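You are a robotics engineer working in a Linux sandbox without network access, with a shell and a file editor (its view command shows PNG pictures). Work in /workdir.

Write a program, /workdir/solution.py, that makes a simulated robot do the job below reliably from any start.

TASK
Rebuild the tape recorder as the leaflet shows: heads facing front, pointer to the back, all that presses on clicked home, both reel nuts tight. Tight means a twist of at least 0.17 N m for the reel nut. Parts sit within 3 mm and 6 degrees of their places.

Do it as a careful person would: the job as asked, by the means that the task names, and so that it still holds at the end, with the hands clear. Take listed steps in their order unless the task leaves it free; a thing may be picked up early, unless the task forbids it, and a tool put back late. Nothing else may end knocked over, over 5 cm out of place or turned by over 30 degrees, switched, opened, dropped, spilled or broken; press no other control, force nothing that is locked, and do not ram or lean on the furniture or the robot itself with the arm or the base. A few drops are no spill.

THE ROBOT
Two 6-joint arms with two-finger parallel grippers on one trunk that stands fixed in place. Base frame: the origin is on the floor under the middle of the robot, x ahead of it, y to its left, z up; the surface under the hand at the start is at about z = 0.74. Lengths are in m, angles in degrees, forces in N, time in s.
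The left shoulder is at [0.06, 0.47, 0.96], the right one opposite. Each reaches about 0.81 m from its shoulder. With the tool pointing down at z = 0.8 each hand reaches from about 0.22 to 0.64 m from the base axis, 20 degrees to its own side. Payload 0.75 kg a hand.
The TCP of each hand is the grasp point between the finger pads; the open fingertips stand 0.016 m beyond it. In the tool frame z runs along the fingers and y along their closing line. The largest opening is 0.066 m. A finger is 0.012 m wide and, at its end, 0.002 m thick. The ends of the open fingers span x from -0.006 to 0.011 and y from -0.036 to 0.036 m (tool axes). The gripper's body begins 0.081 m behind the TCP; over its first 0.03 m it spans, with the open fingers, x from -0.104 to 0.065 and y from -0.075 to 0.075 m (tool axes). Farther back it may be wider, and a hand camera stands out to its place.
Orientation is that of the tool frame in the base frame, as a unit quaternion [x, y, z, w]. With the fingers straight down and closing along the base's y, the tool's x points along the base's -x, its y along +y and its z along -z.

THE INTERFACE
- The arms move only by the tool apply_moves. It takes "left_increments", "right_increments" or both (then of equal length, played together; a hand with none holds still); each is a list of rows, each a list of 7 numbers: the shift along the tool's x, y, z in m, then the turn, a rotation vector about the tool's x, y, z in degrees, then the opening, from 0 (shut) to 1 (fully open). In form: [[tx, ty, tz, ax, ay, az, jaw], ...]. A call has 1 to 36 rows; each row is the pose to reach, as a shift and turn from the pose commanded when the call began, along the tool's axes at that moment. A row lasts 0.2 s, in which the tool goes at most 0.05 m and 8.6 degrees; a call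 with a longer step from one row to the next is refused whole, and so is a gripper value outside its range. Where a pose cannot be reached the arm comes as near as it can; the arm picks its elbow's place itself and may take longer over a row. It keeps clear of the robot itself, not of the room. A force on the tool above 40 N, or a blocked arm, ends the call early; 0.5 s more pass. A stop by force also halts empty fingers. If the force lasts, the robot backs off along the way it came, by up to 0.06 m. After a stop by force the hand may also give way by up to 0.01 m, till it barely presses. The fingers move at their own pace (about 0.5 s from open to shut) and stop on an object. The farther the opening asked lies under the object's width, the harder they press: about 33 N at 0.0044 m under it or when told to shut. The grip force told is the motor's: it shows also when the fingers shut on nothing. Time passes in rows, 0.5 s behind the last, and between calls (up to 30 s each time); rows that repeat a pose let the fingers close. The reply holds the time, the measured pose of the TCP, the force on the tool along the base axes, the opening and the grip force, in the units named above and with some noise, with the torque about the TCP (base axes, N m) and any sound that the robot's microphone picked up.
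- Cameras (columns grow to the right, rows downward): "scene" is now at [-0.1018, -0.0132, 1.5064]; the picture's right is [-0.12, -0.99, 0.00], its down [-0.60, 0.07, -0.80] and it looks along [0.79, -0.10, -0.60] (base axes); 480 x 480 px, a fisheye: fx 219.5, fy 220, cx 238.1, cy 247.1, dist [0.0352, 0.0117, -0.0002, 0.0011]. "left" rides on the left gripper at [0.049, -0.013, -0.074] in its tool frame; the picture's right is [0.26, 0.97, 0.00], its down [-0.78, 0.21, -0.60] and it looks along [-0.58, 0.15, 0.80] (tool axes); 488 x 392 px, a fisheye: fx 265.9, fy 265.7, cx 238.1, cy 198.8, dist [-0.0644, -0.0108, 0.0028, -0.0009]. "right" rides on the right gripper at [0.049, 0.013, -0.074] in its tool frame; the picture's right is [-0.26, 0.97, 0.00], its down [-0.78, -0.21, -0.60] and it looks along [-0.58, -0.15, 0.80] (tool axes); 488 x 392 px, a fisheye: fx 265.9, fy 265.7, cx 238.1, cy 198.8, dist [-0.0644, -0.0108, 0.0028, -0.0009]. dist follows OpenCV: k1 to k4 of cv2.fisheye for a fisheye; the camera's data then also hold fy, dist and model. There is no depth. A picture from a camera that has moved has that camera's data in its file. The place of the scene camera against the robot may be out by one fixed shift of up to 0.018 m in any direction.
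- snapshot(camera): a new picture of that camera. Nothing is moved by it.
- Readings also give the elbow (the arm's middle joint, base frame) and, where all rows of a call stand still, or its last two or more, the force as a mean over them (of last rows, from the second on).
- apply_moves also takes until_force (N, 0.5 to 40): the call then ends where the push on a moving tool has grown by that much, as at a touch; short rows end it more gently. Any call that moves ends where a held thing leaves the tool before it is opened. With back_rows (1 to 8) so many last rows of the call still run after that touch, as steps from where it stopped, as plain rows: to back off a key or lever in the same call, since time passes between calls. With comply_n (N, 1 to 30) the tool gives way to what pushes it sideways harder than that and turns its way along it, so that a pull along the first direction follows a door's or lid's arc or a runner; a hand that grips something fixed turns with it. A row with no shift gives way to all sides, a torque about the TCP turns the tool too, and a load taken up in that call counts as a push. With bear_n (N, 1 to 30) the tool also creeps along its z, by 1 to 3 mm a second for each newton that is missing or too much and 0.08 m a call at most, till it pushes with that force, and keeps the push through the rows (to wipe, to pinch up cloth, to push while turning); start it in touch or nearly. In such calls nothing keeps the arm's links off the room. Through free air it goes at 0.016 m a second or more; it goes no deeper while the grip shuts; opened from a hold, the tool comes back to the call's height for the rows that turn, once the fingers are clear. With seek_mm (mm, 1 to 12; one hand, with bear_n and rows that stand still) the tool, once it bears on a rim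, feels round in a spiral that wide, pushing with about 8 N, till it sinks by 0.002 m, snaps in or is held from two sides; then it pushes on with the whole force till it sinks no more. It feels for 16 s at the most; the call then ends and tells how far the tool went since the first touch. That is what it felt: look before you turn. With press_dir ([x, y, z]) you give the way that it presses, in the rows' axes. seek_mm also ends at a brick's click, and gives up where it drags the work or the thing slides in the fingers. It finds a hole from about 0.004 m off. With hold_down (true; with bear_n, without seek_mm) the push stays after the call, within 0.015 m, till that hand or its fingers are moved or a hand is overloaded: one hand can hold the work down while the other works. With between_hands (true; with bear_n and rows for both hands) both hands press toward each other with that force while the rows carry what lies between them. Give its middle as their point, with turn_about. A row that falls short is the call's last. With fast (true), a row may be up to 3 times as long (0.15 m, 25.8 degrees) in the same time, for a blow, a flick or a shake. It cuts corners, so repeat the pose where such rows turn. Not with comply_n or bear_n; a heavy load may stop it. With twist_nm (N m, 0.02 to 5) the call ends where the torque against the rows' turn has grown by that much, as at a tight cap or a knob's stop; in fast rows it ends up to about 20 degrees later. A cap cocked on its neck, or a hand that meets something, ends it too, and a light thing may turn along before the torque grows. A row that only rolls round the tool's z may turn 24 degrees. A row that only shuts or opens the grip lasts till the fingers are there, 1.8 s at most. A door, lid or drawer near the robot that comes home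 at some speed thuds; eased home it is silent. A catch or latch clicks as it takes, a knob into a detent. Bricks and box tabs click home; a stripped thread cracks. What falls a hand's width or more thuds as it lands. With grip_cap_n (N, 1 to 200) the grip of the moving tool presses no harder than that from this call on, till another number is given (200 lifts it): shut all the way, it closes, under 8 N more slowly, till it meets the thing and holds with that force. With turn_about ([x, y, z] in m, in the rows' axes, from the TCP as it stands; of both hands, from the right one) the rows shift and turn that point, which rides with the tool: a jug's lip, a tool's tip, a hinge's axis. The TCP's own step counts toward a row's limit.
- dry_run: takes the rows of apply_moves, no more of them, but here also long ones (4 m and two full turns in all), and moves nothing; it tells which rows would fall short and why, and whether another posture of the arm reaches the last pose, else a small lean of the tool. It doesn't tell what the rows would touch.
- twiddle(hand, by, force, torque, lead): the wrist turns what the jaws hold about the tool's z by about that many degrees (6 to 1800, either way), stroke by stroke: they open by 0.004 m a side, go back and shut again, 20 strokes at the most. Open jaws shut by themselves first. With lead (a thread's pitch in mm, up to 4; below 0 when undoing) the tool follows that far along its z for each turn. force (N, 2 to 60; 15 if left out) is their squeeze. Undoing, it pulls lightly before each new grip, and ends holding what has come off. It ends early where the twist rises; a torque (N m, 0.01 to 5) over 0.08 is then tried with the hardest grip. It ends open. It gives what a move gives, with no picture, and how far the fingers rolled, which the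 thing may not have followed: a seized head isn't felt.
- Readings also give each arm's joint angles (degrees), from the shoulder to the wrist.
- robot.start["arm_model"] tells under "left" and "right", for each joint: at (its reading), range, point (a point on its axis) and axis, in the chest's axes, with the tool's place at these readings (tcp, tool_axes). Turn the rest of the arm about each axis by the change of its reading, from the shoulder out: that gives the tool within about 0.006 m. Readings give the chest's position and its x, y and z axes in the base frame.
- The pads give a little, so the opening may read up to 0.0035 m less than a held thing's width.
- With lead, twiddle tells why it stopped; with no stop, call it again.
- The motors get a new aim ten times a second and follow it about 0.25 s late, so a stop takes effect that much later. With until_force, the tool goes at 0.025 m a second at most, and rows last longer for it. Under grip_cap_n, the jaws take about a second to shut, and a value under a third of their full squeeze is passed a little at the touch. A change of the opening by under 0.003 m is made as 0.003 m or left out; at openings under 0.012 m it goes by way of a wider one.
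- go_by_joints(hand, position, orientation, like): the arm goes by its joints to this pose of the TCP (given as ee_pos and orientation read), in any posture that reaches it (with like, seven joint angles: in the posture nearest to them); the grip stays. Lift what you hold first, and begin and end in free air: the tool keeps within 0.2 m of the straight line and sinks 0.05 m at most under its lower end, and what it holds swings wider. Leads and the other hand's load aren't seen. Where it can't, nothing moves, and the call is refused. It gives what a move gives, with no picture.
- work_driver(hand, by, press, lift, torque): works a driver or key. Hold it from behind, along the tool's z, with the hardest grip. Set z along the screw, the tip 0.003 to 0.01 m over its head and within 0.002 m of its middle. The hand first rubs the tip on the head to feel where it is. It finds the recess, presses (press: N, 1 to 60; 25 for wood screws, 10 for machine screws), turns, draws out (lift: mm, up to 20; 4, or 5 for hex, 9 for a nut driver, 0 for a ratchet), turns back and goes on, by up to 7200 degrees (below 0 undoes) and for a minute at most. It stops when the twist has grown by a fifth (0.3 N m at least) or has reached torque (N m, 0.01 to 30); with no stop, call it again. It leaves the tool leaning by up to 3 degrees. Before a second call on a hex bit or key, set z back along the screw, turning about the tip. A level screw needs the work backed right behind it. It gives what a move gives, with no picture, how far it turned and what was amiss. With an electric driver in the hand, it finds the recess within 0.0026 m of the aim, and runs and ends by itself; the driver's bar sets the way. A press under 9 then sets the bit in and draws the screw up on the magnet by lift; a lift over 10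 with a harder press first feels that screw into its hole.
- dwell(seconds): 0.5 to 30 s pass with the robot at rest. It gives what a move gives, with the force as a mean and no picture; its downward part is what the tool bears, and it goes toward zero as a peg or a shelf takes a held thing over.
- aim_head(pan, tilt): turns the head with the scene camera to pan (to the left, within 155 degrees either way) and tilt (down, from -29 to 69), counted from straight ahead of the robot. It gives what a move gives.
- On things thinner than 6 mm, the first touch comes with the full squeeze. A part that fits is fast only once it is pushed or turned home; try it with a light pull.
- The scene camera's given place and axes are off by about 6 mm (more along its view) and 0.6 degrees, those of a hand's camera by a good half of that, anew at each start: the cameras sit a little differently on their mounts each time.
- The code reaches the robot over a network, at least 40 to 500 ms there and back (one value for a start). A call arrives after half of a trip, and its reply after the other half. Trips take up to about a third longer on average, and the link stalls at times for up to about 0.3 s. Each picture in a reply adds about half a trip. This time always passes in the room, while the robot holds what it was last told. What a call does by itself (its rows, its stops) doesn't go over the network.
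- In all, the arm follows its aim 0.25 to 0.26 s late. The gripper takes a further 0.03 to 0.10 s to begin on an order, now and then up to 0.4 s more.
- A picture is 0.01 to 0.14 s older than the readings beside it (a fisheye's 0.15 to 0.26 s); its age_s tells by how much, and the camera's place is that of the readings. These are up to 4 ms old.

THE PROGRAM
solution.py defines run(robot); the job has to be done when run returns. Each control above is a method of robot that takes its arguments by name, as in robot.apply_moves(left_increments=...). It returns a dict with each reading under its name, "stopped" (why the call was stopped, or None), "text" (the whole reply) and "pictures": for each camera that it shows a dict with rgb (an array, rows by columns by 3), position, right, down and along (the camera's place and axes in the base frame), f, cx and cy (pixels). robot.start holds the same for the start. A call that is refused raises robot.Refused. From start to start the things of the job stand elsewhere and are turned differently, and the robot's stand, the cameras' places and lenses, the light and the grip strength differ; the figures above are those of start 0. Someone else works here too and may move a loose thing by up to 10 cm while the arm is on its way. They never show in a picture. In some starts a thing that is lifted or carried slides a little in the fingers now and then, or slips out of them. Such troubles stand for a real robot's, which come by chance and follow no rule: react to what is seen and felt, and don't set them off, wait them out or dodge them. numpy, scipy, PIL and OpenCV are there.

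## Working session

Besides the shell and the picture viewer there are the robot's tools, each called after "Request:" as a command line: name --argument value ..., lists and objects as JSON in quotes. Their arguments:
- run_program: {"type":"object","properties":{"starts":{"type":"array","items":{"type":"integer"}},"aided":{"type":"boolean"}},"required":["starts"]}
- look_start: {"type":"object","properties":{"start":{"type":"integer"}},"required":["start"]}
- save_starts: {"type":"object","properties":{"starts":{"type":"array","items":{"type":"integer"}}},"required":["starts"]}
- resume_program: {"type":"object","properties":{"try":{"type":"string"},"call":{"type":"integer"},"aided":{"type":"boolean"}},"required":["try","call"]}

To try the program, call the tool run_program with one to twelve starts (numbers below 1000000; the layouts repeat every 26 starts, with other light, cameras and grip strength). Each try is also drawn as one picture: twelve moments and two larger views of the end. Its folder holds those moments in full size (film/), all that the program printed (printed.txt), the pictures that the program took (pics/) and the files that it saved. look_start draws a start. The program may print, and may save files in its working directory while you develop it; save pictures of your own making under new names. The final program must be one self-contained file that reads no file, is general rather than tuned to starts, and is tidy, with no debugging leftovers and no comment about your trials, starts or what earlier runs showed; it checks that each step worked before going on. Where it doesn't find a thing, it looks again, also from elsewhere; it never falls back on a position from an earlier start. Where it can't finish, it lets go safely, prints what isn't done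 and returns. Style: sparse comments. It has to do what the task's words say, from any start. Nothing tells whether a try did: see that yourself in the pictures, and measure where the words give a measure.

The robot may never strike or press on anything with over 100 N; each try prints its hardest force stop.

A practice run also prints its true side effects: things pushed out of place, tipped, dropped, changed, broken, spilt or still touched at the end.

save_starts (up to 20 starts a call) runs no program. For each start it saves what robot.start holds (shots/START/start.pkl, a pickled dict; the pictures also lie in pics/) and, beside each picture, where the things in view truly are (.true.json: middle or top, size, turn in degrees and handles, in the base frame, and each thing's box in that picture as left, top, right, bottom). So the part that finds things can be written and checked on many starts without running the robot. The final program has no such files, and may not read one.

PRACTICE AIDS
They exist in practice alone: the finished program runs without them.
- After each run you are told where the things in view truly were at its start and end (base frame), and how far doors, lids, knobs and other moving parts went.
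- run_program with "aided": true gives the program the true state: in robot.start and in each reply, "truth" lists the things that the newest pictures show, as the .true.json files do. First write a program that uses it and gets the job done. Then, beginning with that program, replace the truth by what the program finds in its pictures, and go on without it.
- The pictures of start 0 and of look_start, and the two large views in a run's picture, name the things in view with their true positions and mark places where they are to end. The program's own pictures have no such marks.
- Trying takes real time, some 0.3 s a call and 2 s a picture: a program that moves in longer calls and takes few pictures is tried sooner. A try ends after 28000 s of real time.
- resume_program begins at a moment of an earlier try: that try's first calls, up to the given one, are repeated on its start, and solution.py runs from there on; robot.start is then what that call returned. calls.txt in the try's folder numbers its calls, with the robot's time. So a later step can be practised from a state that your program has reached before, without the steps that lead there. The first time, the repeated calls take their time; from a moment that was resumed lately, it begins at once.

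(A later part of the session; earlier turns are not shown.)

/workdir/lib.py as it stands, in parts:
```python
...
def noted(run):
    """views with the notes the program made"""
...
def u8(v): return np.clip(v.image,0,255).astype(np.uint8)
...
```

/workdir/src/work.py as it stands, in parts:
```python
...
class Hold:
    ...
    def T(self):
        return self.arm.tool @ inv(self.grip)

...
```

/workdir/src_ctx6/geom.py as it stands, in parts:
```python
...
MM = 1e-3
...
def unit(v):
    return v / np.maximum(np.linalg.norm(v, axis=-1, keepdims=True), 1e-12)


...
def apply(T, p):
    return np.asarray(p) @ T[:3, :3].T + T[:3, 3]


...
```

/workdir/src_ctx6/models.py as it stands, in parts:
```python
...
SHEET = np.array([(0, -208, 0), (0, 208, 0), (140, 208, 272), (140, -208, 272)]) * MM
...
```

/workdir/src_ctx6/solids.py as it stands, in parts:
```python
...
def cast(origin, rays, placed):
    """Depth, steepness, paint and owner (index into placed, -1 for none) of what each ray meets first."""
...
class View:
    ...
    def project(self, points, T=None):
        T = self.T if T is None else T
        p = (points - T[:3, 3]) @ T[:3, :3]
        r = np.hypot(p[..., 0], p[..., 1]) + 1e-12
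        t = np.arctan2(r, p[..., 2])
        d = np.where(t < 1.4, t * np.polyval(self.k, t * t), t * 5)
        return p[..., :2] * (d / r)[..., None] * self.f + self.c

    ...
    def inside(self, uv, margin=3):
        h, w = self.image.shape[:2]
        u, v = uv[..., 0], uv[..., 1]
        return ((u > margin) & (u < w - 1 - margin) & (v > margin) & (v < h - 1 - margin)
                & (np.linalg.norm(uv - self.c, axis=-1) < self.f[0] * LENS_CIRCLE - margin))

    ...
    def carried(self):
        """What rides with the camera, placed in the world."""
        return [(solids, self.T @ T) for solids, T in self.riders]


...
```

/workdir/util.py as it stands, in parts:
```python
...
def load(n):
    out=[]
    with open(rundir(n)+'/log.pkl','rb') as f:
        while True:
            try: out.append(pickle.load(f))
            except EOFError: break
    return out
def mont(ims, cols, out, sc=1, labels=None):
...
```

```bash
cd /workdir && for s in 52 54 55; do echo "== $s"; grep -E "=====|peck|seek|down|push|let go|MOUNTED|Trying|LOST|over " runs/010_start$s/out.txt | sed -E 's/ F \[[^]]*\]//; s/ open [0-9.]+//; s/aim \[[^]]*\] //; s/^[0-9]+ t[0-9]+ //; s/peck [a-z ]+ landed/p/; s/ +/ /g; s/at \[[^]]*\] yaw [-0-9]+ //' | cut -c1-90 | tr '\n' ';' | sed 's/=====/\n/g' | cut -c1-800; done; for s in 2 11 13; do grep -A400 "===== cover" runs/010_start$s/out.txt | grep -E "=====|peck|seek|down|push|let go|MOUNTED|Trying|LOST|over "  | sed -E 's/ F \[[^]]*\]//; s/ open [0-9.]+//; s/aim \[[^]]*\] //; s/^[0-9]+ t[0-9]+ //; s/peck [a-z ]+ landed/p/; s/ +/ /g; s/at \[[^]]*\] yaw [-0-9]+ //' | grep -vE "found|sighted|plan" | cut -c1-90 | tr '\n' ';' | cut -c1-1300; echo; done
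```

```text
== 52
 found 29516 lead 1.00 cover tilt 0 TRUE off [-1.5 -0.2 -0.9] yaw -11 tilt 0;
 platform; over platform tilt 0 TRUE off [ 0.4 0.7 -0.3] yaw -101 tilt 1;r p [ 0.2 -1.7 -4.7] ;r down [ 1.4 -1.4 2.9] ;r push 8 [1.6 0.7 4. ] ;r push 13 [1.3 0.4 2.7] ;r push 18 [1.2 0.4 2.7] ;r let go ;l push 6 [-0.2 1.3 1.4] ;l push 14 [-0.3 1.3 1.4] ;l push 20 [0.2 1. 0.6] ;l push 25 [0.2 0.9 0.7] ;l MOUNTED platform clicked False ;
 platform; over platform tilt 1 TRUE off [ 1.1 -0.6 -1.5] yaw 28 tilt 1;l p [ 0.4 0.3 -3.9] ;l down [-1.1 0.4 2.7] ;l push 8 [-0.8 -0.3 2.6] ;l push 13 [-0.6 -0.4 1. ] ;l push 18 [-0.4 -0.4 0.6] ;l let go ;l push 6 [-0.8 0.3 0.9] ;l push 14 [-0.8 0.3 0.7] ;l push 20 [-0.6 0.2 0.6] ;l push 25 [-0.6 0.2 0.4] ;l MOUNTED platform clicked False ;
 red reel; over red reel tilt 0 TRUE off [ 1.3 -0.2 -0.1] yaw -30 tilt 0;l p [ 0.5 -0.1 -3.6] ;l down [ 0.1 -0.4 1.9] ;l let go ;l MOUNTED red reel clicked False ;
 silver reel; over silver reel tilt 1 TRUE off [-0.3 0.7 -0.2] yaw 120 tilt 1;r p [ 0.8 -0.5 -6.4] ;r down [ 3.2 0.5 10.4] ;r push 6 [1.5 0.2 3.3] ;r let go ;r MOUNTED silver reel clicked False ;
== 54
 found 30771 lead 1.00 cover tilt 0 TRUE off [-2. 0.2 -0.9] yaw 177 tilt 0;
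 platform; over platform tilt 0 TRUE off [-0.2 -0.6 -0.5] yaw -106 tilt 1;r p [ 0.4 -0.3 -3.1] ;r down [1. 0.9 3.5] ;r push 8 [1.2 0.9 2.1] ;r push 13 [1. 0.8 2.1] ;r push 18 [ 0.8 -0.2 0.1] ;r let go ;r push 6 [-0.4 -0.9 1.3] ;r push 14 [ 0. -0.9 0.8] ;r push 20 [ 0.1 -0.9 0.9] ;r push 25 [ 0. -0.9 0.8] ;r MOUNTED platform clicked False ;
 platform;Trying again: the platform is not where it was.; found 3869 lead 1.20 cover tilt 0 TRUE off [-189.9 -116.8 -0.9] yaw 177 tilt 0; over platform tilt 1 TRUE off [-1.2 1.3 -5.9] yaw 59 tilt 1;l p [ 0.2 -1. -5.5] ;l down [ 1.7 -2.4 6.2] ;l push 8 [ 1.9 -1.3 7.3] ;l push 13 [ 2. -1.1 5.6] ;l push 18 [ 2. -0.9 5.5] ;l let go ;l push 6 [0.3 0.6 1.5] ;l push 14 [0.4 0.7 1.5] ;l push 20 [0.6 0.9 1.5] ;l push 25 [0.6 1.1 1.6] ;l MOUNTED platform clicked False ;
 red reel; over red reel tilt 1 TRUE off [2.4 0.3 0. ] yaw 45 tilt 1;l p [ 3.2 -0.3 0.3] ;l p [-0.9 -0.9 -3.4] ;l down [ 0.5 -2.7 10. ] ;l push 6 [-0.4 -0.9 1.1] ;l let go ;l MOUNTED red reel clicked False ;
 silver reel; over silver reel tilt 1 TRUE off [ 0.7 -0.4 -0.9] yaw 0 tilt 0;r p [-0.6 0.9 -4.9] ;r down [0.1 2. 2.2] ;r push 6 [1.2 1.2 3.7] ;r let go ;r MOUNTED silver reel clicked False ;
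== 55
 found 18214 lead 0.91 cover tilt 0 TRUE off [-0.3 -1.5 -0.9] yaw -173 tilt 0;
 platform; over platform tilt 1 TRUE off [ 0. 0.3 -1.7] yaw -2 tilt 1;l p [ 0.7 0.2 -4.6] ;l down [ 1.1 -0.5 14.3] ;l push 8 [ 0.4 -0.8 0.9] ;l push 13 [ 0.3 -0.8 0.9] ;l push 18 [ 0.1 -0.5 1. ] ;l let go ;l push 6 [0.8 0.3 1.6] ;l push 14 [0.6 0.3 1.7] ;l push 20 [0.6 0.4 1.6] ;l push 25 [0.7 0.4 1.5] ;l MOUNTED platform clicked False ;
 platform; over platform tilt 1 TRUE off [-0.6 1.2 -1.7] yaw -27 tilt 1;r p [ 0.8 -1.2 -6.1] ;r down [ 2.4 -0.6 2.9] ;r push 8 [1.7 0.6 4.5] ;r push 13 [1.3 0.1 3.3] ;r push 18 [1.3 0. 3.3] ;r let go ;r push 6 [ 0.4 -1. 1.8] ;r push 14 [ 0.4 -1.2 1.9] ;r push 20 [ 0.5 -1.3 1.7] ;r push 25 [ 0.6 -1.3 1.9] ;r MOUNTED platform clicked False ;
 red reel; over red reel tilt 0 TRUE off [ 0.7 0.3 -0.7] yaw 0 tilt 0;l p [ 0.8 0.2 -5.7] ;l down [ 1.2 -0.9 10.4] ;l push 6 [ 0.3 -1.1 11. ] ;l let go ;l MOUNTED red reel clicked False ;
 silver reel; over silver reel tilt 0 TRUE off [ 0.6 0.2 -0.1] yaw -45 tilt 1;r p [ 0.3 -0.3 -6.1] ;r down [ 1.7 -0.9 1.2] ;r let go ;r MOUNTED silver reel clicked False ;
===== cover;l set down [ 1.6 -0.4 -0.6] ;l let go ; over cover tilt 1 TRUE off [ 1.1 -0.1 -0.7] yaw 0 tilt 1;l p [ 1.4 -0.2 0.3] ;l p [ 2.9 -1.4 0.9] ;l p [ 1. -1.2 0.6] ;l p [ 0.3 -0.4 -0.3] ;l p [ 0.9 1.1 -1.2] ;l p [-0.9 -0.5 0.2] ;l p [-1.1 2.3 -0.1] ;l p [-0.3 0.1 -0.3] ; over cover tilt 1 TRUE off [ 0.7 -0. -0. ] yaw 0 tilt 1;l seek [ 0.5 1. -7. ] | stopped in row 3 (left hand): it sank and bears again, or is held ;l down [1. 0.8 2.4] ;l push 8 [ 0.3 -0.2 3. ] ;l push 13 [0. 0.3 1.8] | heard: snap;l let go ;l MOUNTED cover clicked True ;

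===== cover; over cover tilt 1 TRUE off [1.3 0.7 0. ] yaw 0 tilt 0;l p [ 0.6 -0.2 -1.5] ;l p [ 0.8 -0.4 -4.1] ;l down [ 0.7 -0.3 1.2] ;l push 8 [ 0.3 -0.4 2.5] ;l push 13 [ 0.3 -0.3 2.1] ;l push 18 [ 0.6 -0.2 1.4] | heard: snap;l let go ;l MOUNTED cover clicked True ;

===== cover; over cover tilt 1 TRUE off [ 1.1 0.1 -0.2] yaw 0 tilt 2;l p [-1.1 0.9 -1.1] ;l p [-0.8 0.4 -0.6] ;l p [0.1 0.3 0.1] ;l p [-0.6 0.8 -0.7] ;l p [-0.1 0.1 -0.4] ;l p [ 0.7 -0.3 0.8] ;l p [ 0.7 -1.9 1.1] ;l p [-0.2 -0.8 0.2] ; over cover tilt 0 TRUE off [1.8 0.2 0.3] yaw 0 tilt 1;l seek [ 4.8 -4. -8.1] | stopped in row 3 (left hand): it sank and bears again, or is held;l down [ 4.7 -4. 0.5] ;l push 8 [ 0.1 -0. 2.2] ;l push 13 [ 0.1 -0. 2.2] ;l push 18 [ 0.4 -0. 1.7] ;l let go ;Trying again: the cover is not on its seat.;Trying again: the cover is not where it was.;Trying again: the cover is not where it was.;Trying again: the cover is not where it was.;Trying again: the cover is not where it was.;Trying again: the cover is not where it was.;Trying again: the cover is not where it was.;Trying again: the cover is not where it was.;Trying again: the cover is not where it was.;
```

```bash
cd /workdir && ls v | head -80 | tr '\n' ' '; ls start0 start0/pics; cat start0/pics/000_scene.json | head -c 1500
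```

```text
a.png a0.png a11.png b.png h0.png h1.png s0.png s1.png start0:
pics

start0/pics:
000_left.json
000_left.png
000_right.json
000_right.png
000_scene.json
000_scene.png
{"position": [-0.1018, -0.0132, 1.5064], "right": [-0.1242, -0.9923, 0.0], "down": [-0.597, 0.0747, -0.7987], "along": [0.7925, -0.0992, -0.6017], "f": 219.5, "cx": 238.1, "cy": 247.1, "fy": 220.0, "dist": [0.0352, 0.0117, -0.0002, 0.0011], "model": "fisheye", "age_s": 0.186}
```

```bash
cd /workdir && cat lib.py util.py kb.py | head -120
```

```text
import re
for _f in ['geom','solids','models','arm','locate','plan','detect','grips','devtools']: exec(open(f'/workdir/src/{_f}.py').read())
from util import *
np.set_printoptions(precision=2,suppress=True,linewidth=200)
def draw(view, edge_sets, sc=2, roi=None):
    im=cv2.resize(np.clip(view.image,0,255).astype(np.uint8),None,fx=sc,fy=sc,interpolation=cv2.INTER_CUBIC)
    for e in edge_sets:
        ok=(e.strength*np.exp(-.5*e.offset**2)).max(1,initial=0)
        for p,o in zip(e.uv,ok):
            q=(p+.5)*sc-.5
            cv2.circle(im,(int(q[0]*16),int(q[1]*16)),12,(0,255,0) if o>.4 else (255,0,255),-1,cv2.LINE_AA,4)
    if roi is not None:
        x,y,r=roi; im=cv2.getRectSubPix(im,(int(2*r*sc),int(2*r*sc)),(float(x*sc),float(y*sc)))
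    return im[::-1,::-1]
def render(view, placed):
    h,w=view.image.shape[:2]
    uv=np.stack(np.meshgrid(np.arange(w),np.arange(h)),-1).reshape(-1,2)
    _,sh,p,_=cast(view.T[:3,3],view.rays(uv),placed)
    return (PAINTS[p,:3]*np.exp(-.7*sh[:,None])).reshape(h,w,3).clip(0,255).astype(np.uint8)
def views(run):
    out={};last=None
    for n,name,kw,res in load(run):
        if isinstance(res,dict) and 't' in res: last=res
        if isinstance(res,dict):
            for c,p in res.get('pictures',{}).items():
                v=View(p);v.name=c;v.read=last;v.T0=v.T.copy();v.truth=res.get('truth');v.n=n
                if c!='scene': v.tool=pose(last[c+'_ee_pos'],Rotation.from_quat(last[c+'_orientation']).as_matrix());v.open=last[c+'_opening']
                out[n if n else c]=v
    return out
def noted(run):
    """views with the notes the program made"""
    out=[];v=None;last=None
    for n,name,kw,res in load(run):
        if isinstance(res,dict) and 't' in res: last=res
        if name=='snapshot':
            c=kw['camera'];v=View(res['pictures'][c]);v.name=c;v.n=n;v.truth=res.get('truth');v.read=last;v.T0=v.T.copy()
        if name=='view':
            v.label=kw['label'];v.info=res;v.T=res['T'].copy()
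            if 'mount' in res: v.riders=[(s,inv(res['mount'])@T) for s,T in fingers(res['opening'])]
            out.append(v)
    return out
def u8(v): return np.clip(v.image,0,255).astype(np.uint8)
def crop(v,p,r,size=240,im=None,gamma=1):
    uv=v.project(np.asarray(p,float)); rp=r/np.linalg.norm(p-v.T[:3,3])*v.f[0]
    s=size/(2*rp); M=np.array([[-s,0,size/2+s*uv[0]],[0,-s,size/2+s*uv[1]]])
    out=cv2.warpAffine(u8(v) if im is None else im,M,(size,size),flags=cv2.INTER_CUBIC)
    return (255*(out/255.)**gamma).astype(np.uint8),M
LAY=pickle.load(open('/workdir/layouts.pkl','rb'))
def origin(s):
    o=LAY[s%26][0]; return np.array([0.4765 if o[0] < .5 else 0.5265, round(o[1] / .025) * .025, 0.7513])
S9=[0,1,2,3,6,8,11,12,13,14,17,19]
import pickle, glob, numpy as np, cv2
def rundir(n): return glob.glob('/workdir/runs/%03d_*' % n)[0] if isinstance(n,int) else '/workdir/runs/%03d_start%d' % n
def load(n):
    out=[]
    with open(rundir(n)+'/log.pkl','rb') as f:
        while True:
            try: out.append(pickle.load(f))
            except EOFError: break
    return out
def mont(ims, cols, out, sc=1, labels=None):
    L=[]
    for i,a in enumerate(ims):
        if sc!=1: a=cv2.resize(a,None,fx=sc,fy=sc,interpolation=cv2.INTER_CUBIC if sc>1 else cv2.INTER_AREA)
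        a=np.ascontiguousarray(a).copy()
        if labels is not None: cv2.putText(a,str(labels[i]),(3,14),0,0.5,(255,255,0),1)
        L.append(a)
    H=max(a.shape[0] for a in L);W=max(a.shape[1] for a in L)
    rows=(len(L)+cols-1)//cols
    M=np.zeros((rows*H,cols*W,3),np.uint8)
    for i,a in enumerate(L): M[i//cols*H:i//cols*H+a.shape[0],i%cols*W:i%cols*W+a.shape[1]]=a
    cv2.imwrite(out,M[...,::-1])
from lib import *
for _f in ['cell','work','devwork']: exec(open(f'/workdir/src/{_f}.py').read())
import glob,sys
def back(run,n=None):
    fs=sorted(glob.glob(rundir(run)+'/keep_*.pkl'),key=lambda f:int(f.split('_')[-1][:-4]))
    f=fs[-1] if n is None else [f for f in fs if int(f.split('_')[-1][:-4])<=n][-1]
    st=pickle.load(open(f,'rb'))
    def make(cls,d):
        o=cls.__new__(cls); vars(o).update(d); return o
    arms=[make(Arm,dict(d,robot=None)) for d in st.pop('arms')]
    loose,fitted=[[make(Part,d) for d in l] for l in st.pop('parts')]
    return make(Fitter,dict(st,arms=arms,loose=loose,fitted=fitted,hold=None,backdrop=[(LEAFLET,st['leaflet'])]))
```

```bash
cd /workdir && cat > t_leaf.py <<'E'
from lib import *
best=[]
for st in (2,11,54,52,55,37):
    for v in noted((10,st)):
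        L=v.info['leaflet']
        if abs(L[0,3])<1e-6: continue
        u,w=np.meshgrid(np.linspace(0,1,1100),np.linspace(0,1,800))
        P=SHEET[2]+(SHEET[3]-SHEET[2])*0
        P=(SHEET[2]*(1-u[...,None])+SHEET[3]*u[...,None])*(1-w[...,None])+(SHEET[1]*(1-u[...,None])+SHEET[0]*u[...,None])*w[...,None]
        P=apply(L,P[::40,::40].reshape(-1,3)); uv=v.project(P); ins=v.inside(uv)
        free=cast(v.T[:3,3],unit(P-v.T[:3,3]),v.carried())[3]<0
        d=np.linalg.norm(P-v.T[:3,3],axis=1)
        best.append(((ins*free/d**2).mean(),st,v))
best.sort(key=lambda b:-b[0]); ims=[]
for sc,st,v in best[:2]:
    L=v.info['leaflet']
    P=(SHEET[2]*(1-u[...,None])+SHEET[3]*u[...,None])*(1-w[...,None])+(SHEET[1]*(1-u[...,None])+SHEET[0]*u[...,None])*w[...,None]
    uv=v.project(apply(L,P)).astype(np.float32)
    ims.append(cv2.remap(u8(v),uv[...,0],uv[...,1],cv2.INTER_CUBIC)); print(sc,st,v.n)
mont(ims,1,'v/a.png')
E
timeout 300 python t_leaf.py; ls runs | head -20
```

```text
8.762232317101812 54 42
7.609584413369381 54 51
002_start1
003_start0
004_start0
005_start0
006_start0
007_start0
007_start1
007_start2
008_start0
008_start26
008_start52
008_start78
009_start0
009_start1
009_start11
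009_start12
009_start13
009_start14
009_start17
009_start19
```

View /workdir/v/a.png

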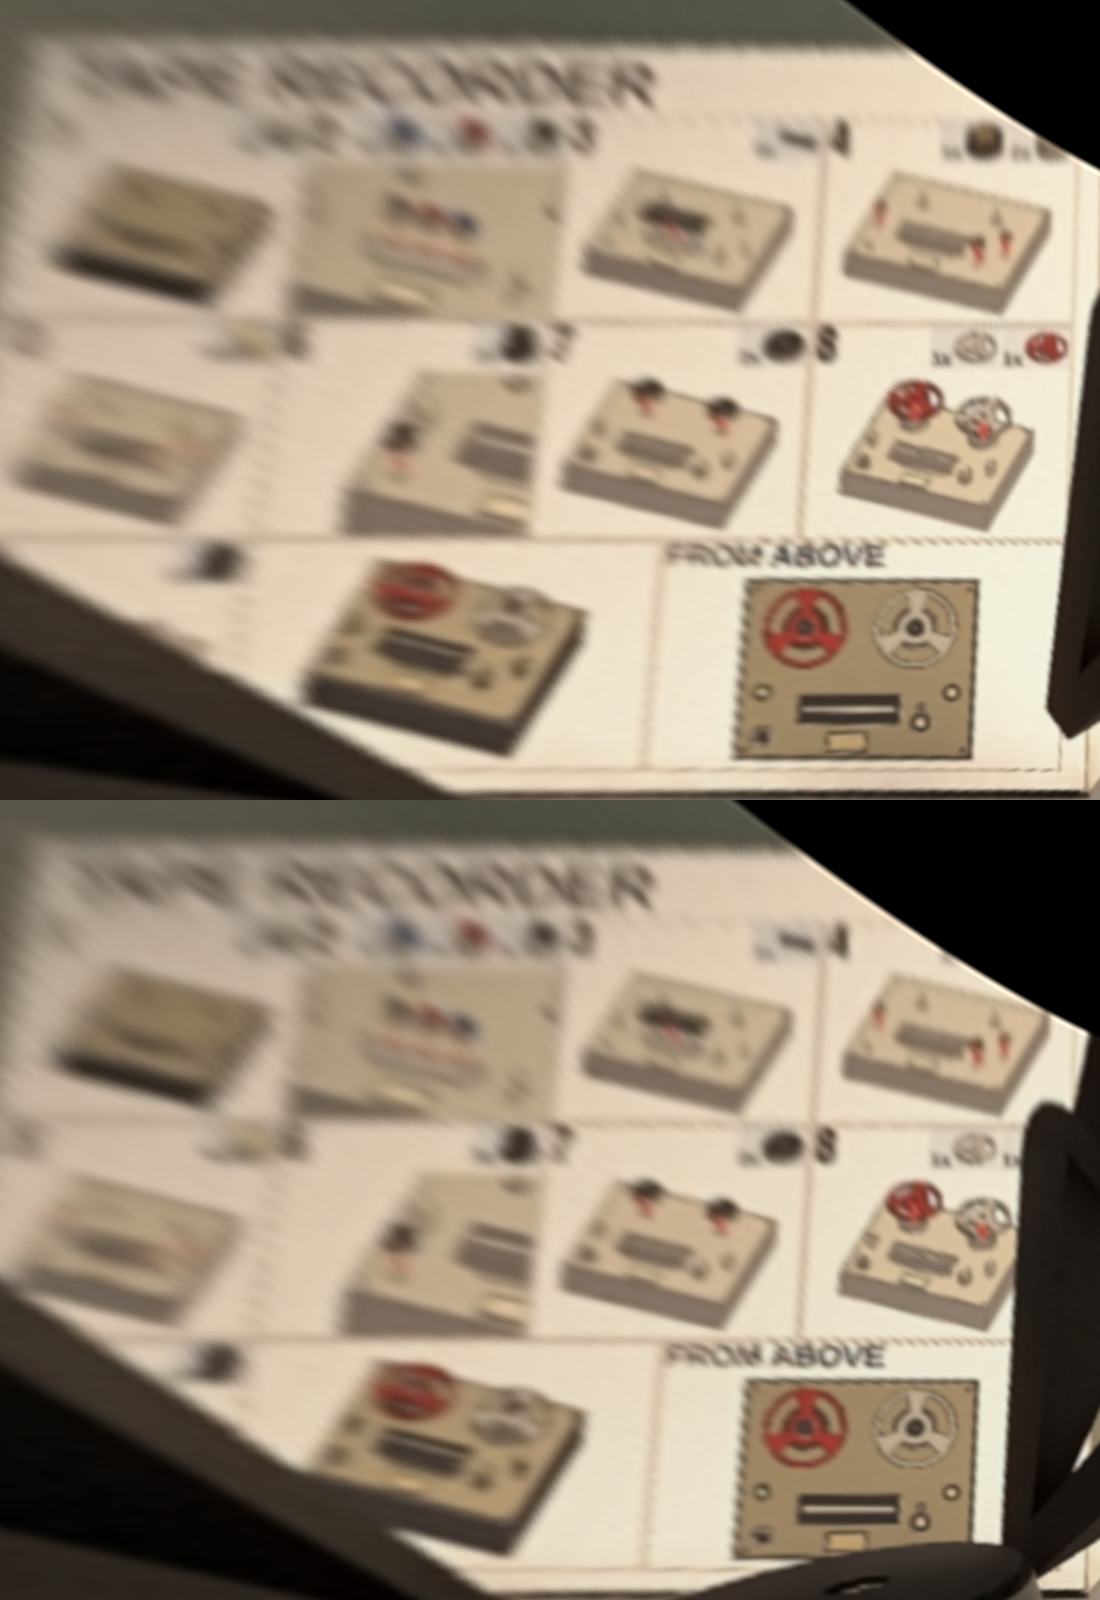

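View /workdir/runs/013_start54/film.png

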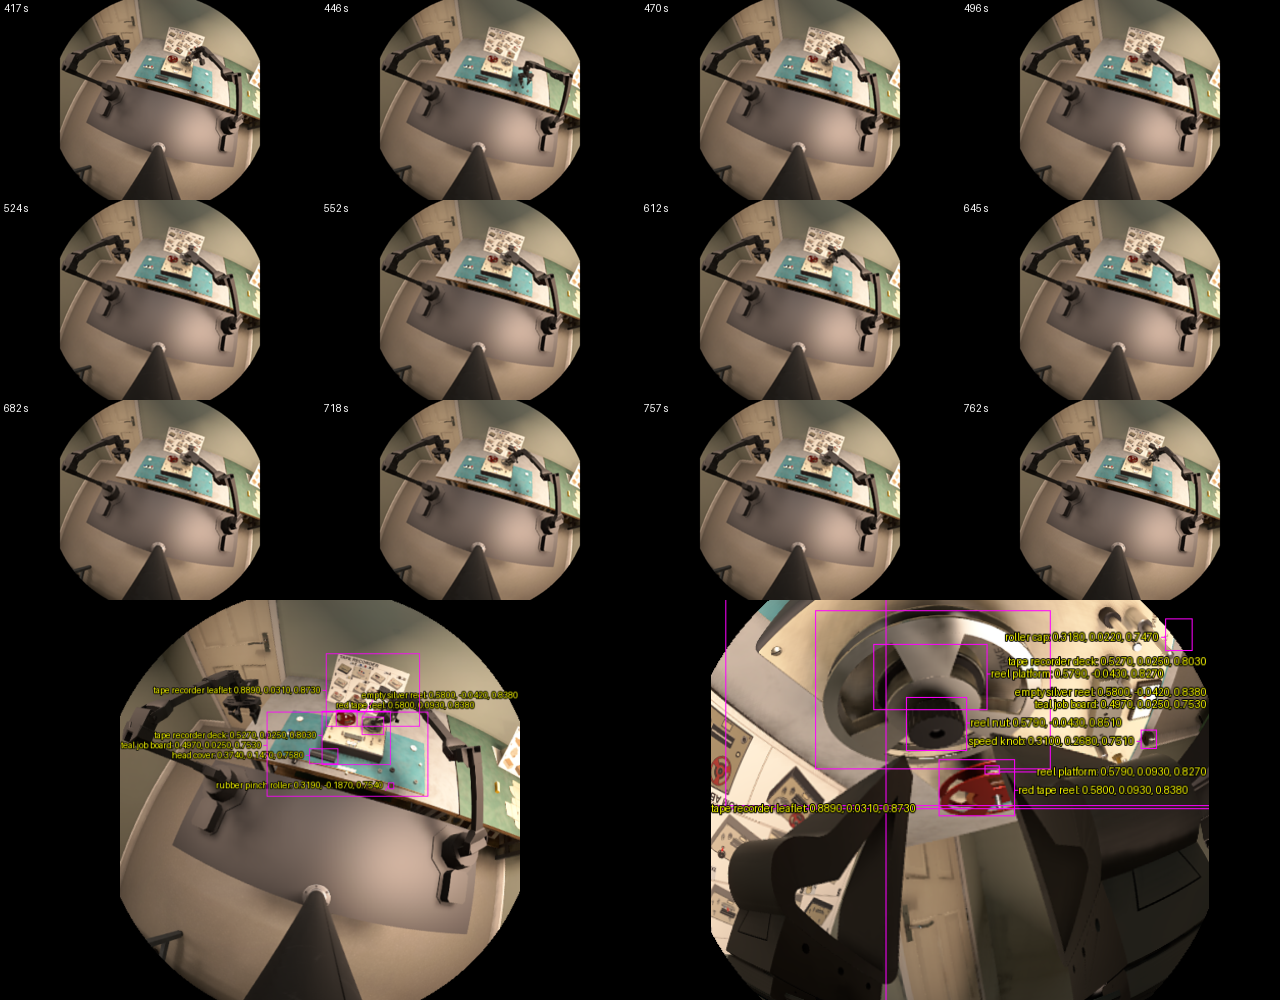

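```bash
cd /workdir && python - <<'E'
from util import *
for st in (28,37,38):
    L=load((10,st)); last=None; out=[]
    for n,name,kw,res in L:
        if isinstance(res,dict):
            for t in res.get('truth') or []:
                if 'knob' in t['name']:
                    v=(round(t['yaw']+90),t['tilt'],round(t['centre'][2]*1000-751))
                    if last!=v: out.append('%d:%s%s'%(n,v,'SNAP' if res.get('heard') else ''))
                    last=v
    print(st,' '.join(out[-26:]))
E
grep -A60 "===== knob" runs/010_start26/out.txt | grep -vE "travel miss|look [lr] sup" | cut -c1-200 | head -32;  for s in 37 38; do grep -A100 "===== knob" runs/010_start$s/out.txt | grep -E "found|sighted|refit|over|plan" | cut -c1-200; done
```

```text
28 0:(-9, 86, 0) 496:(-9, 86, 17) 497:(-10, 86, 34) 499:(235, 86, 32) 501:(239, 90, 11) 503:(235, 86, 11) 517:(236, 86, 11) 518:(236, 86, 26) 519:(236, 86, 42) 521:(-15, 1, 30) 523:(-14, 6, 10) 525:(-14, 0, 9) 537:(-14, 0, 24) 538:(-14, 0, 39) 540:(0, 1, 103) 542:(0, 0, 96) 543:(0, 0, 95) 544:(0, 1, 94) 545:(0, 0, 89) 547:(0, 0, 90) 548:(0, 1, 90) 549:(0, 0, 89) 550:(0, 0, 85) 551:(0, 0, 81) 553:(0, 0, 80)SNAP
37 3:(190, 0, 9) 308:(190, 0, 24) 309:(190, 0, 39) 311:(5, 2, 104) 313:(-2, 8, 95) 314:(-2, 8, 94) 315:(-2, 8, 97) 316:(-2, 8, 89) 317:(-2, 8, 90) 318:(-2, 7, 89) 319:(-2, 8, 90) 321:(-2, 8, 89) 322:(-2, 8, 91) 323:(-2, 8, 86) 324:(-2, 8, 84) 325:(-1, 4, 80)SNAP 326:(-1, 3, 80) 327:(-1, 0, 80)
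38 0:(12, 0, -2) 249:(12, 0, 12) 250:(12, 0, 26) 252:(-2, 5, 106) 254:(-2, 7, 96) 255:(-2, 7, 90) 256:(-2, 7, 88) 257:(-3, 8, 83) 259:(-3, 7, 83) 261:(0, 0, 81) 273:(0, 0, 80)SNAP
===== knob
      found 2724 lead 0.22 knob at [-212.3  -61.    -0.5] yaw 32 tilt 90 TRUE off [-0.2 -0.   0.2] yaw 177 tilt 90
      found 259 lead 0.07 cap at [-80.7 -72.8  75.4] yaw 164 tilt 90 TRUE off [13.2 -7.2 24.3] yaw -55 tilt 0
   plan knob cost 5.7 left rest w 22 [-213  -61   -1] hd -2 lean +45 -> [-120  320   10] hd 59 lean -45 
      sighted 0.65 [-0.3  0.  -0.   0.   0.  -0.5] knob at [-212.6  -60.9   -0.5] yaw 159 tilt 90 TRUE off [ 0.1 -0.1  0.2] yaw 177 tilt 90
415 t1320 l at the grasp [ 3.4 21.  29.8] F [ 2. -1.  5.] open 32.6 
Trying again: the fingers did not get round the knob.
      found 2602 lead 0.24 knob at [-211.5  -61.    -0.5] yaw 103 tilt 90 TRUE off [-1.  -0.   0.2] yaw 177 tilt 90
   plan knob cost 6.1 left rest w 22 [-212  -61   -1] hd -4 lean +44 -> [-160  -50   10] hd -135 lean -45 
      sighted 0.59 [-1.   0.3 -0.   0.   0.   1.2] knob at [-212.5  -60.9   -0.5] yaw 136 tilt 90 TRUE off [-0.  -0.1  0.2] yaw 177 tilt 90
426 t1358 l at the grasp [ 3.5 23.9 30. ] F [ 1.  2. 10.] open 32.6 
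Trying again: the fingers did not get round the knob.
      found 2519 lead 0.25 knob at [-211.4  -60.9   -0.5] yaw 108 tilt 90 TRUE off [-1.1 -0.1  0.2] yaw 177 tilt 90
   plan knob cost 6.4 left rest w 22 [-212  -61   -1] hd -4 lean +4 -> [-120  321   11] hd -120 lean +4 
      sighted 0.61 [-1.  -0.  -0.   0.   0.   1.3] knob at [-212.4  -61.1   -0.5] yaw 133 tilt 90 TRUE off [-0.1  0.1  0.2] yaw 177 tilt 90
435 t1393 l at the grasp [-0.4  0.7 -0.1] F [-0. -0.  2.] open 32.6 
436 t1394 l shut F [ 1. -0.  3.] open 20.6 
      refit 0.25 [-0.3  0.  -0.  -0.   1.3 -0.5] / 0.19 [-1.2  0.2  1.3 -0.5  7.9 -3.1]
      refit 0.43 [-0.2 -0.1  0.7  0.   0.3  0. ] / 0.31 [-0.6 -0.   1.6  0.2  0.9 -0.4]
443 t1410 l set down [ 3.4 -3.1 -0. ] F [-4.  0.  3.] open 20.6 
445 t1413 l let go F [-4.  1. -0.] open 27.6 
      gone cap [-29.4  32.4  73. ]
      found 2895 lead 0.34 knob at [-116.7  314.8   11.1] yaw -31 tilt 90 TRUE off [ 0.2  0.2 -0.4] yaw 60 tilt 90
      found 573 lead 0.16 platform at [ 43.8 304.7   6.2] yaw -179 tilt 180 TRUE off [  82.7 -101.7   -0.5] yaw 85 tilt 0
   plan knob cost 6.6 left rest w 22 [-116  315   11] hd 59 lean -5 -> [-20 211  11] hd 59 lean -4 
      sighted 0.55 [ 0.   0.3  0.  -0.   0.   0.2] knob at [-116.7  315.1   11.1] yaw -118 tilt 90 TRUE off [ 0.2 -0.1 -0.4] yaw 60 tilt 90
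456 t1452 l at the grasp [ 0.1  0.1 -0.3] F [1. 0. 3.] open 32.8 
457 t1453 l shut F [-1.  0.  2.] open 20.6 
      refit 0.53 [ 1.5  0.1  0.2 -0.   0.7 -0. ] / 0.41 [ 1.4  0.2  0.5 -0.1  1.1 -0.1]
      refit 0.53 [-0.   0.1 -0.  -0.   0.3  0. ] / 0.41 [-0.1  0.1  0.1 -0.2  0.  -0.3]
463 t1462 l set down [ 3.4 -0.7  1.9] F [-5.  3.  2.] open 20.6 
      found 2817 lead 0.21 knob at [-33.4 373.8   8.7] yaw -174 tilt 0 TRUE off [-0.1  0.2 -0. ] yaw -170 tilt 0
      found 1874 lead 0.22 black head at [-79.8 289.5   7.7] yaw 39 tilt 90 TRUE off [-0.7  0.5 -0. ] yaw -41 tilt 90
      found 920 lead 0.11 red head at [-71.4 230.7   7.7] yaw 45 tilt 90 TRUE off [-0.1 -0.7 -0. ] yaw -33 tilt 90
   plan knob cost 0.1 left SEAT w 22 [-33 374  10] hd 72 lean +0 -> [-86 112  81] hd -113 lean +0 
      sighted 0.57 [ 0.4  0.7  0.  -0.  -0.  -0.6] knob at [-33.  374.6   8.7] yaw -175 tilt 0 TRUE off [-0.5 -0.6 -0. ] yaw -170 tilt 0
      refit 0.43 [-0.5  0.2 -0.3  0.5  1.3 -0.1] / 0.32 [-0.4  0.3 -0.3  1.8  1.9 -1. ]
      refit 0.41 [-0.6  0.2  0.8  0.5  3.5 -1. ] / 0.43 [-0.9  0.3  1.6  1.8  6.3 -7.2]
      over knob at [-87.7 107.1 101.1] yaw 7 tilt 6 TRUE off [0.2 0.9 2.6] yaw 5 tilt 2
      sighted 0.56 [ 0.   0.4 -0.   0.6 -0.2 -3. ] knob at [-86.1 112.3  79.8] yaw -3 tilt 1 TRUE off [ 0.6 -0.3 -0.1] yaw -1 tilt 0
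      found 3770 lead 0.35 knob at [165.5 324.5  -2.9] yaw 10 tilt 0 TRUE off [ 0.  -0.5  0.6] yaw 12 tilt 0
   plan knob cost 2.0 left SEAT w 22 [165 325  -2] hd -177 lean -29 -> [-86 112  81] hd 172 lean -29 
      sighted 0.48 [ 0.5  0.5  0.   0.   0.  -1.8] knob at [166.  325.1  -2.9] yaw 8 tilt 0 TRUE off [-0.5 -1.1  0.6] yaw 12 tilt 0
      refit 0.47 [-0.2 -0.3 -0.3  0.4 -1.5  0.3] / 0.49 [-0.9  0.5  2.7  4.7  4.3 -3.2]
      refit 0.66 [-0.3  0.1  0.1  0.5  1.7 -0.2] / 0.53 [-0.7 -0.4 -0.1  5.4 -6.3  0.4]
      over knob at [-87.6 114.3 101.9] yaw 0 tilt 2 TRUE off [0.1 0.7 3.8] yaw -2 tilt 5
      sighted 0.67 [ 0.2  0.3  0.5  0.8 -0.2 -1.9] knob at [-85.9 112.2  80.4] yaw -2 tilt 1 TRUE off [ 0.4 -0.2  0.3] yaw 0 tilt 0
      sighted 0.69 [ 0.5  0.4  0.2  0.3  0.1 -0.2] knob at [-85.6 112.4  80.1] yaw -0 tilt 0 TRUE off [ 0.1 -0.4 -0.4] yaw 0 tilt 0
```

```bash
cd /workdir && cat > t_v.py <<'E'
from lib import *
V={v.n:v for v in noted((10,54))}
ims=[]
for n in (172,174):
    v=V[n]; im=u8(v).copy()
    for p in ([121.6,-402.6,-4.6],[97.6,-480.2,-4.6]):
        cv2.circle(im,tuple(int(a) for a in v.project(np.array(p)*MM)),14,(255,0,255),1)
    ims.append(im[::-1,::-1])
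mont(ims,2,'v/a.png',1.2)
E
timeout 100 python t_v.py
```

```text
(no output)
```

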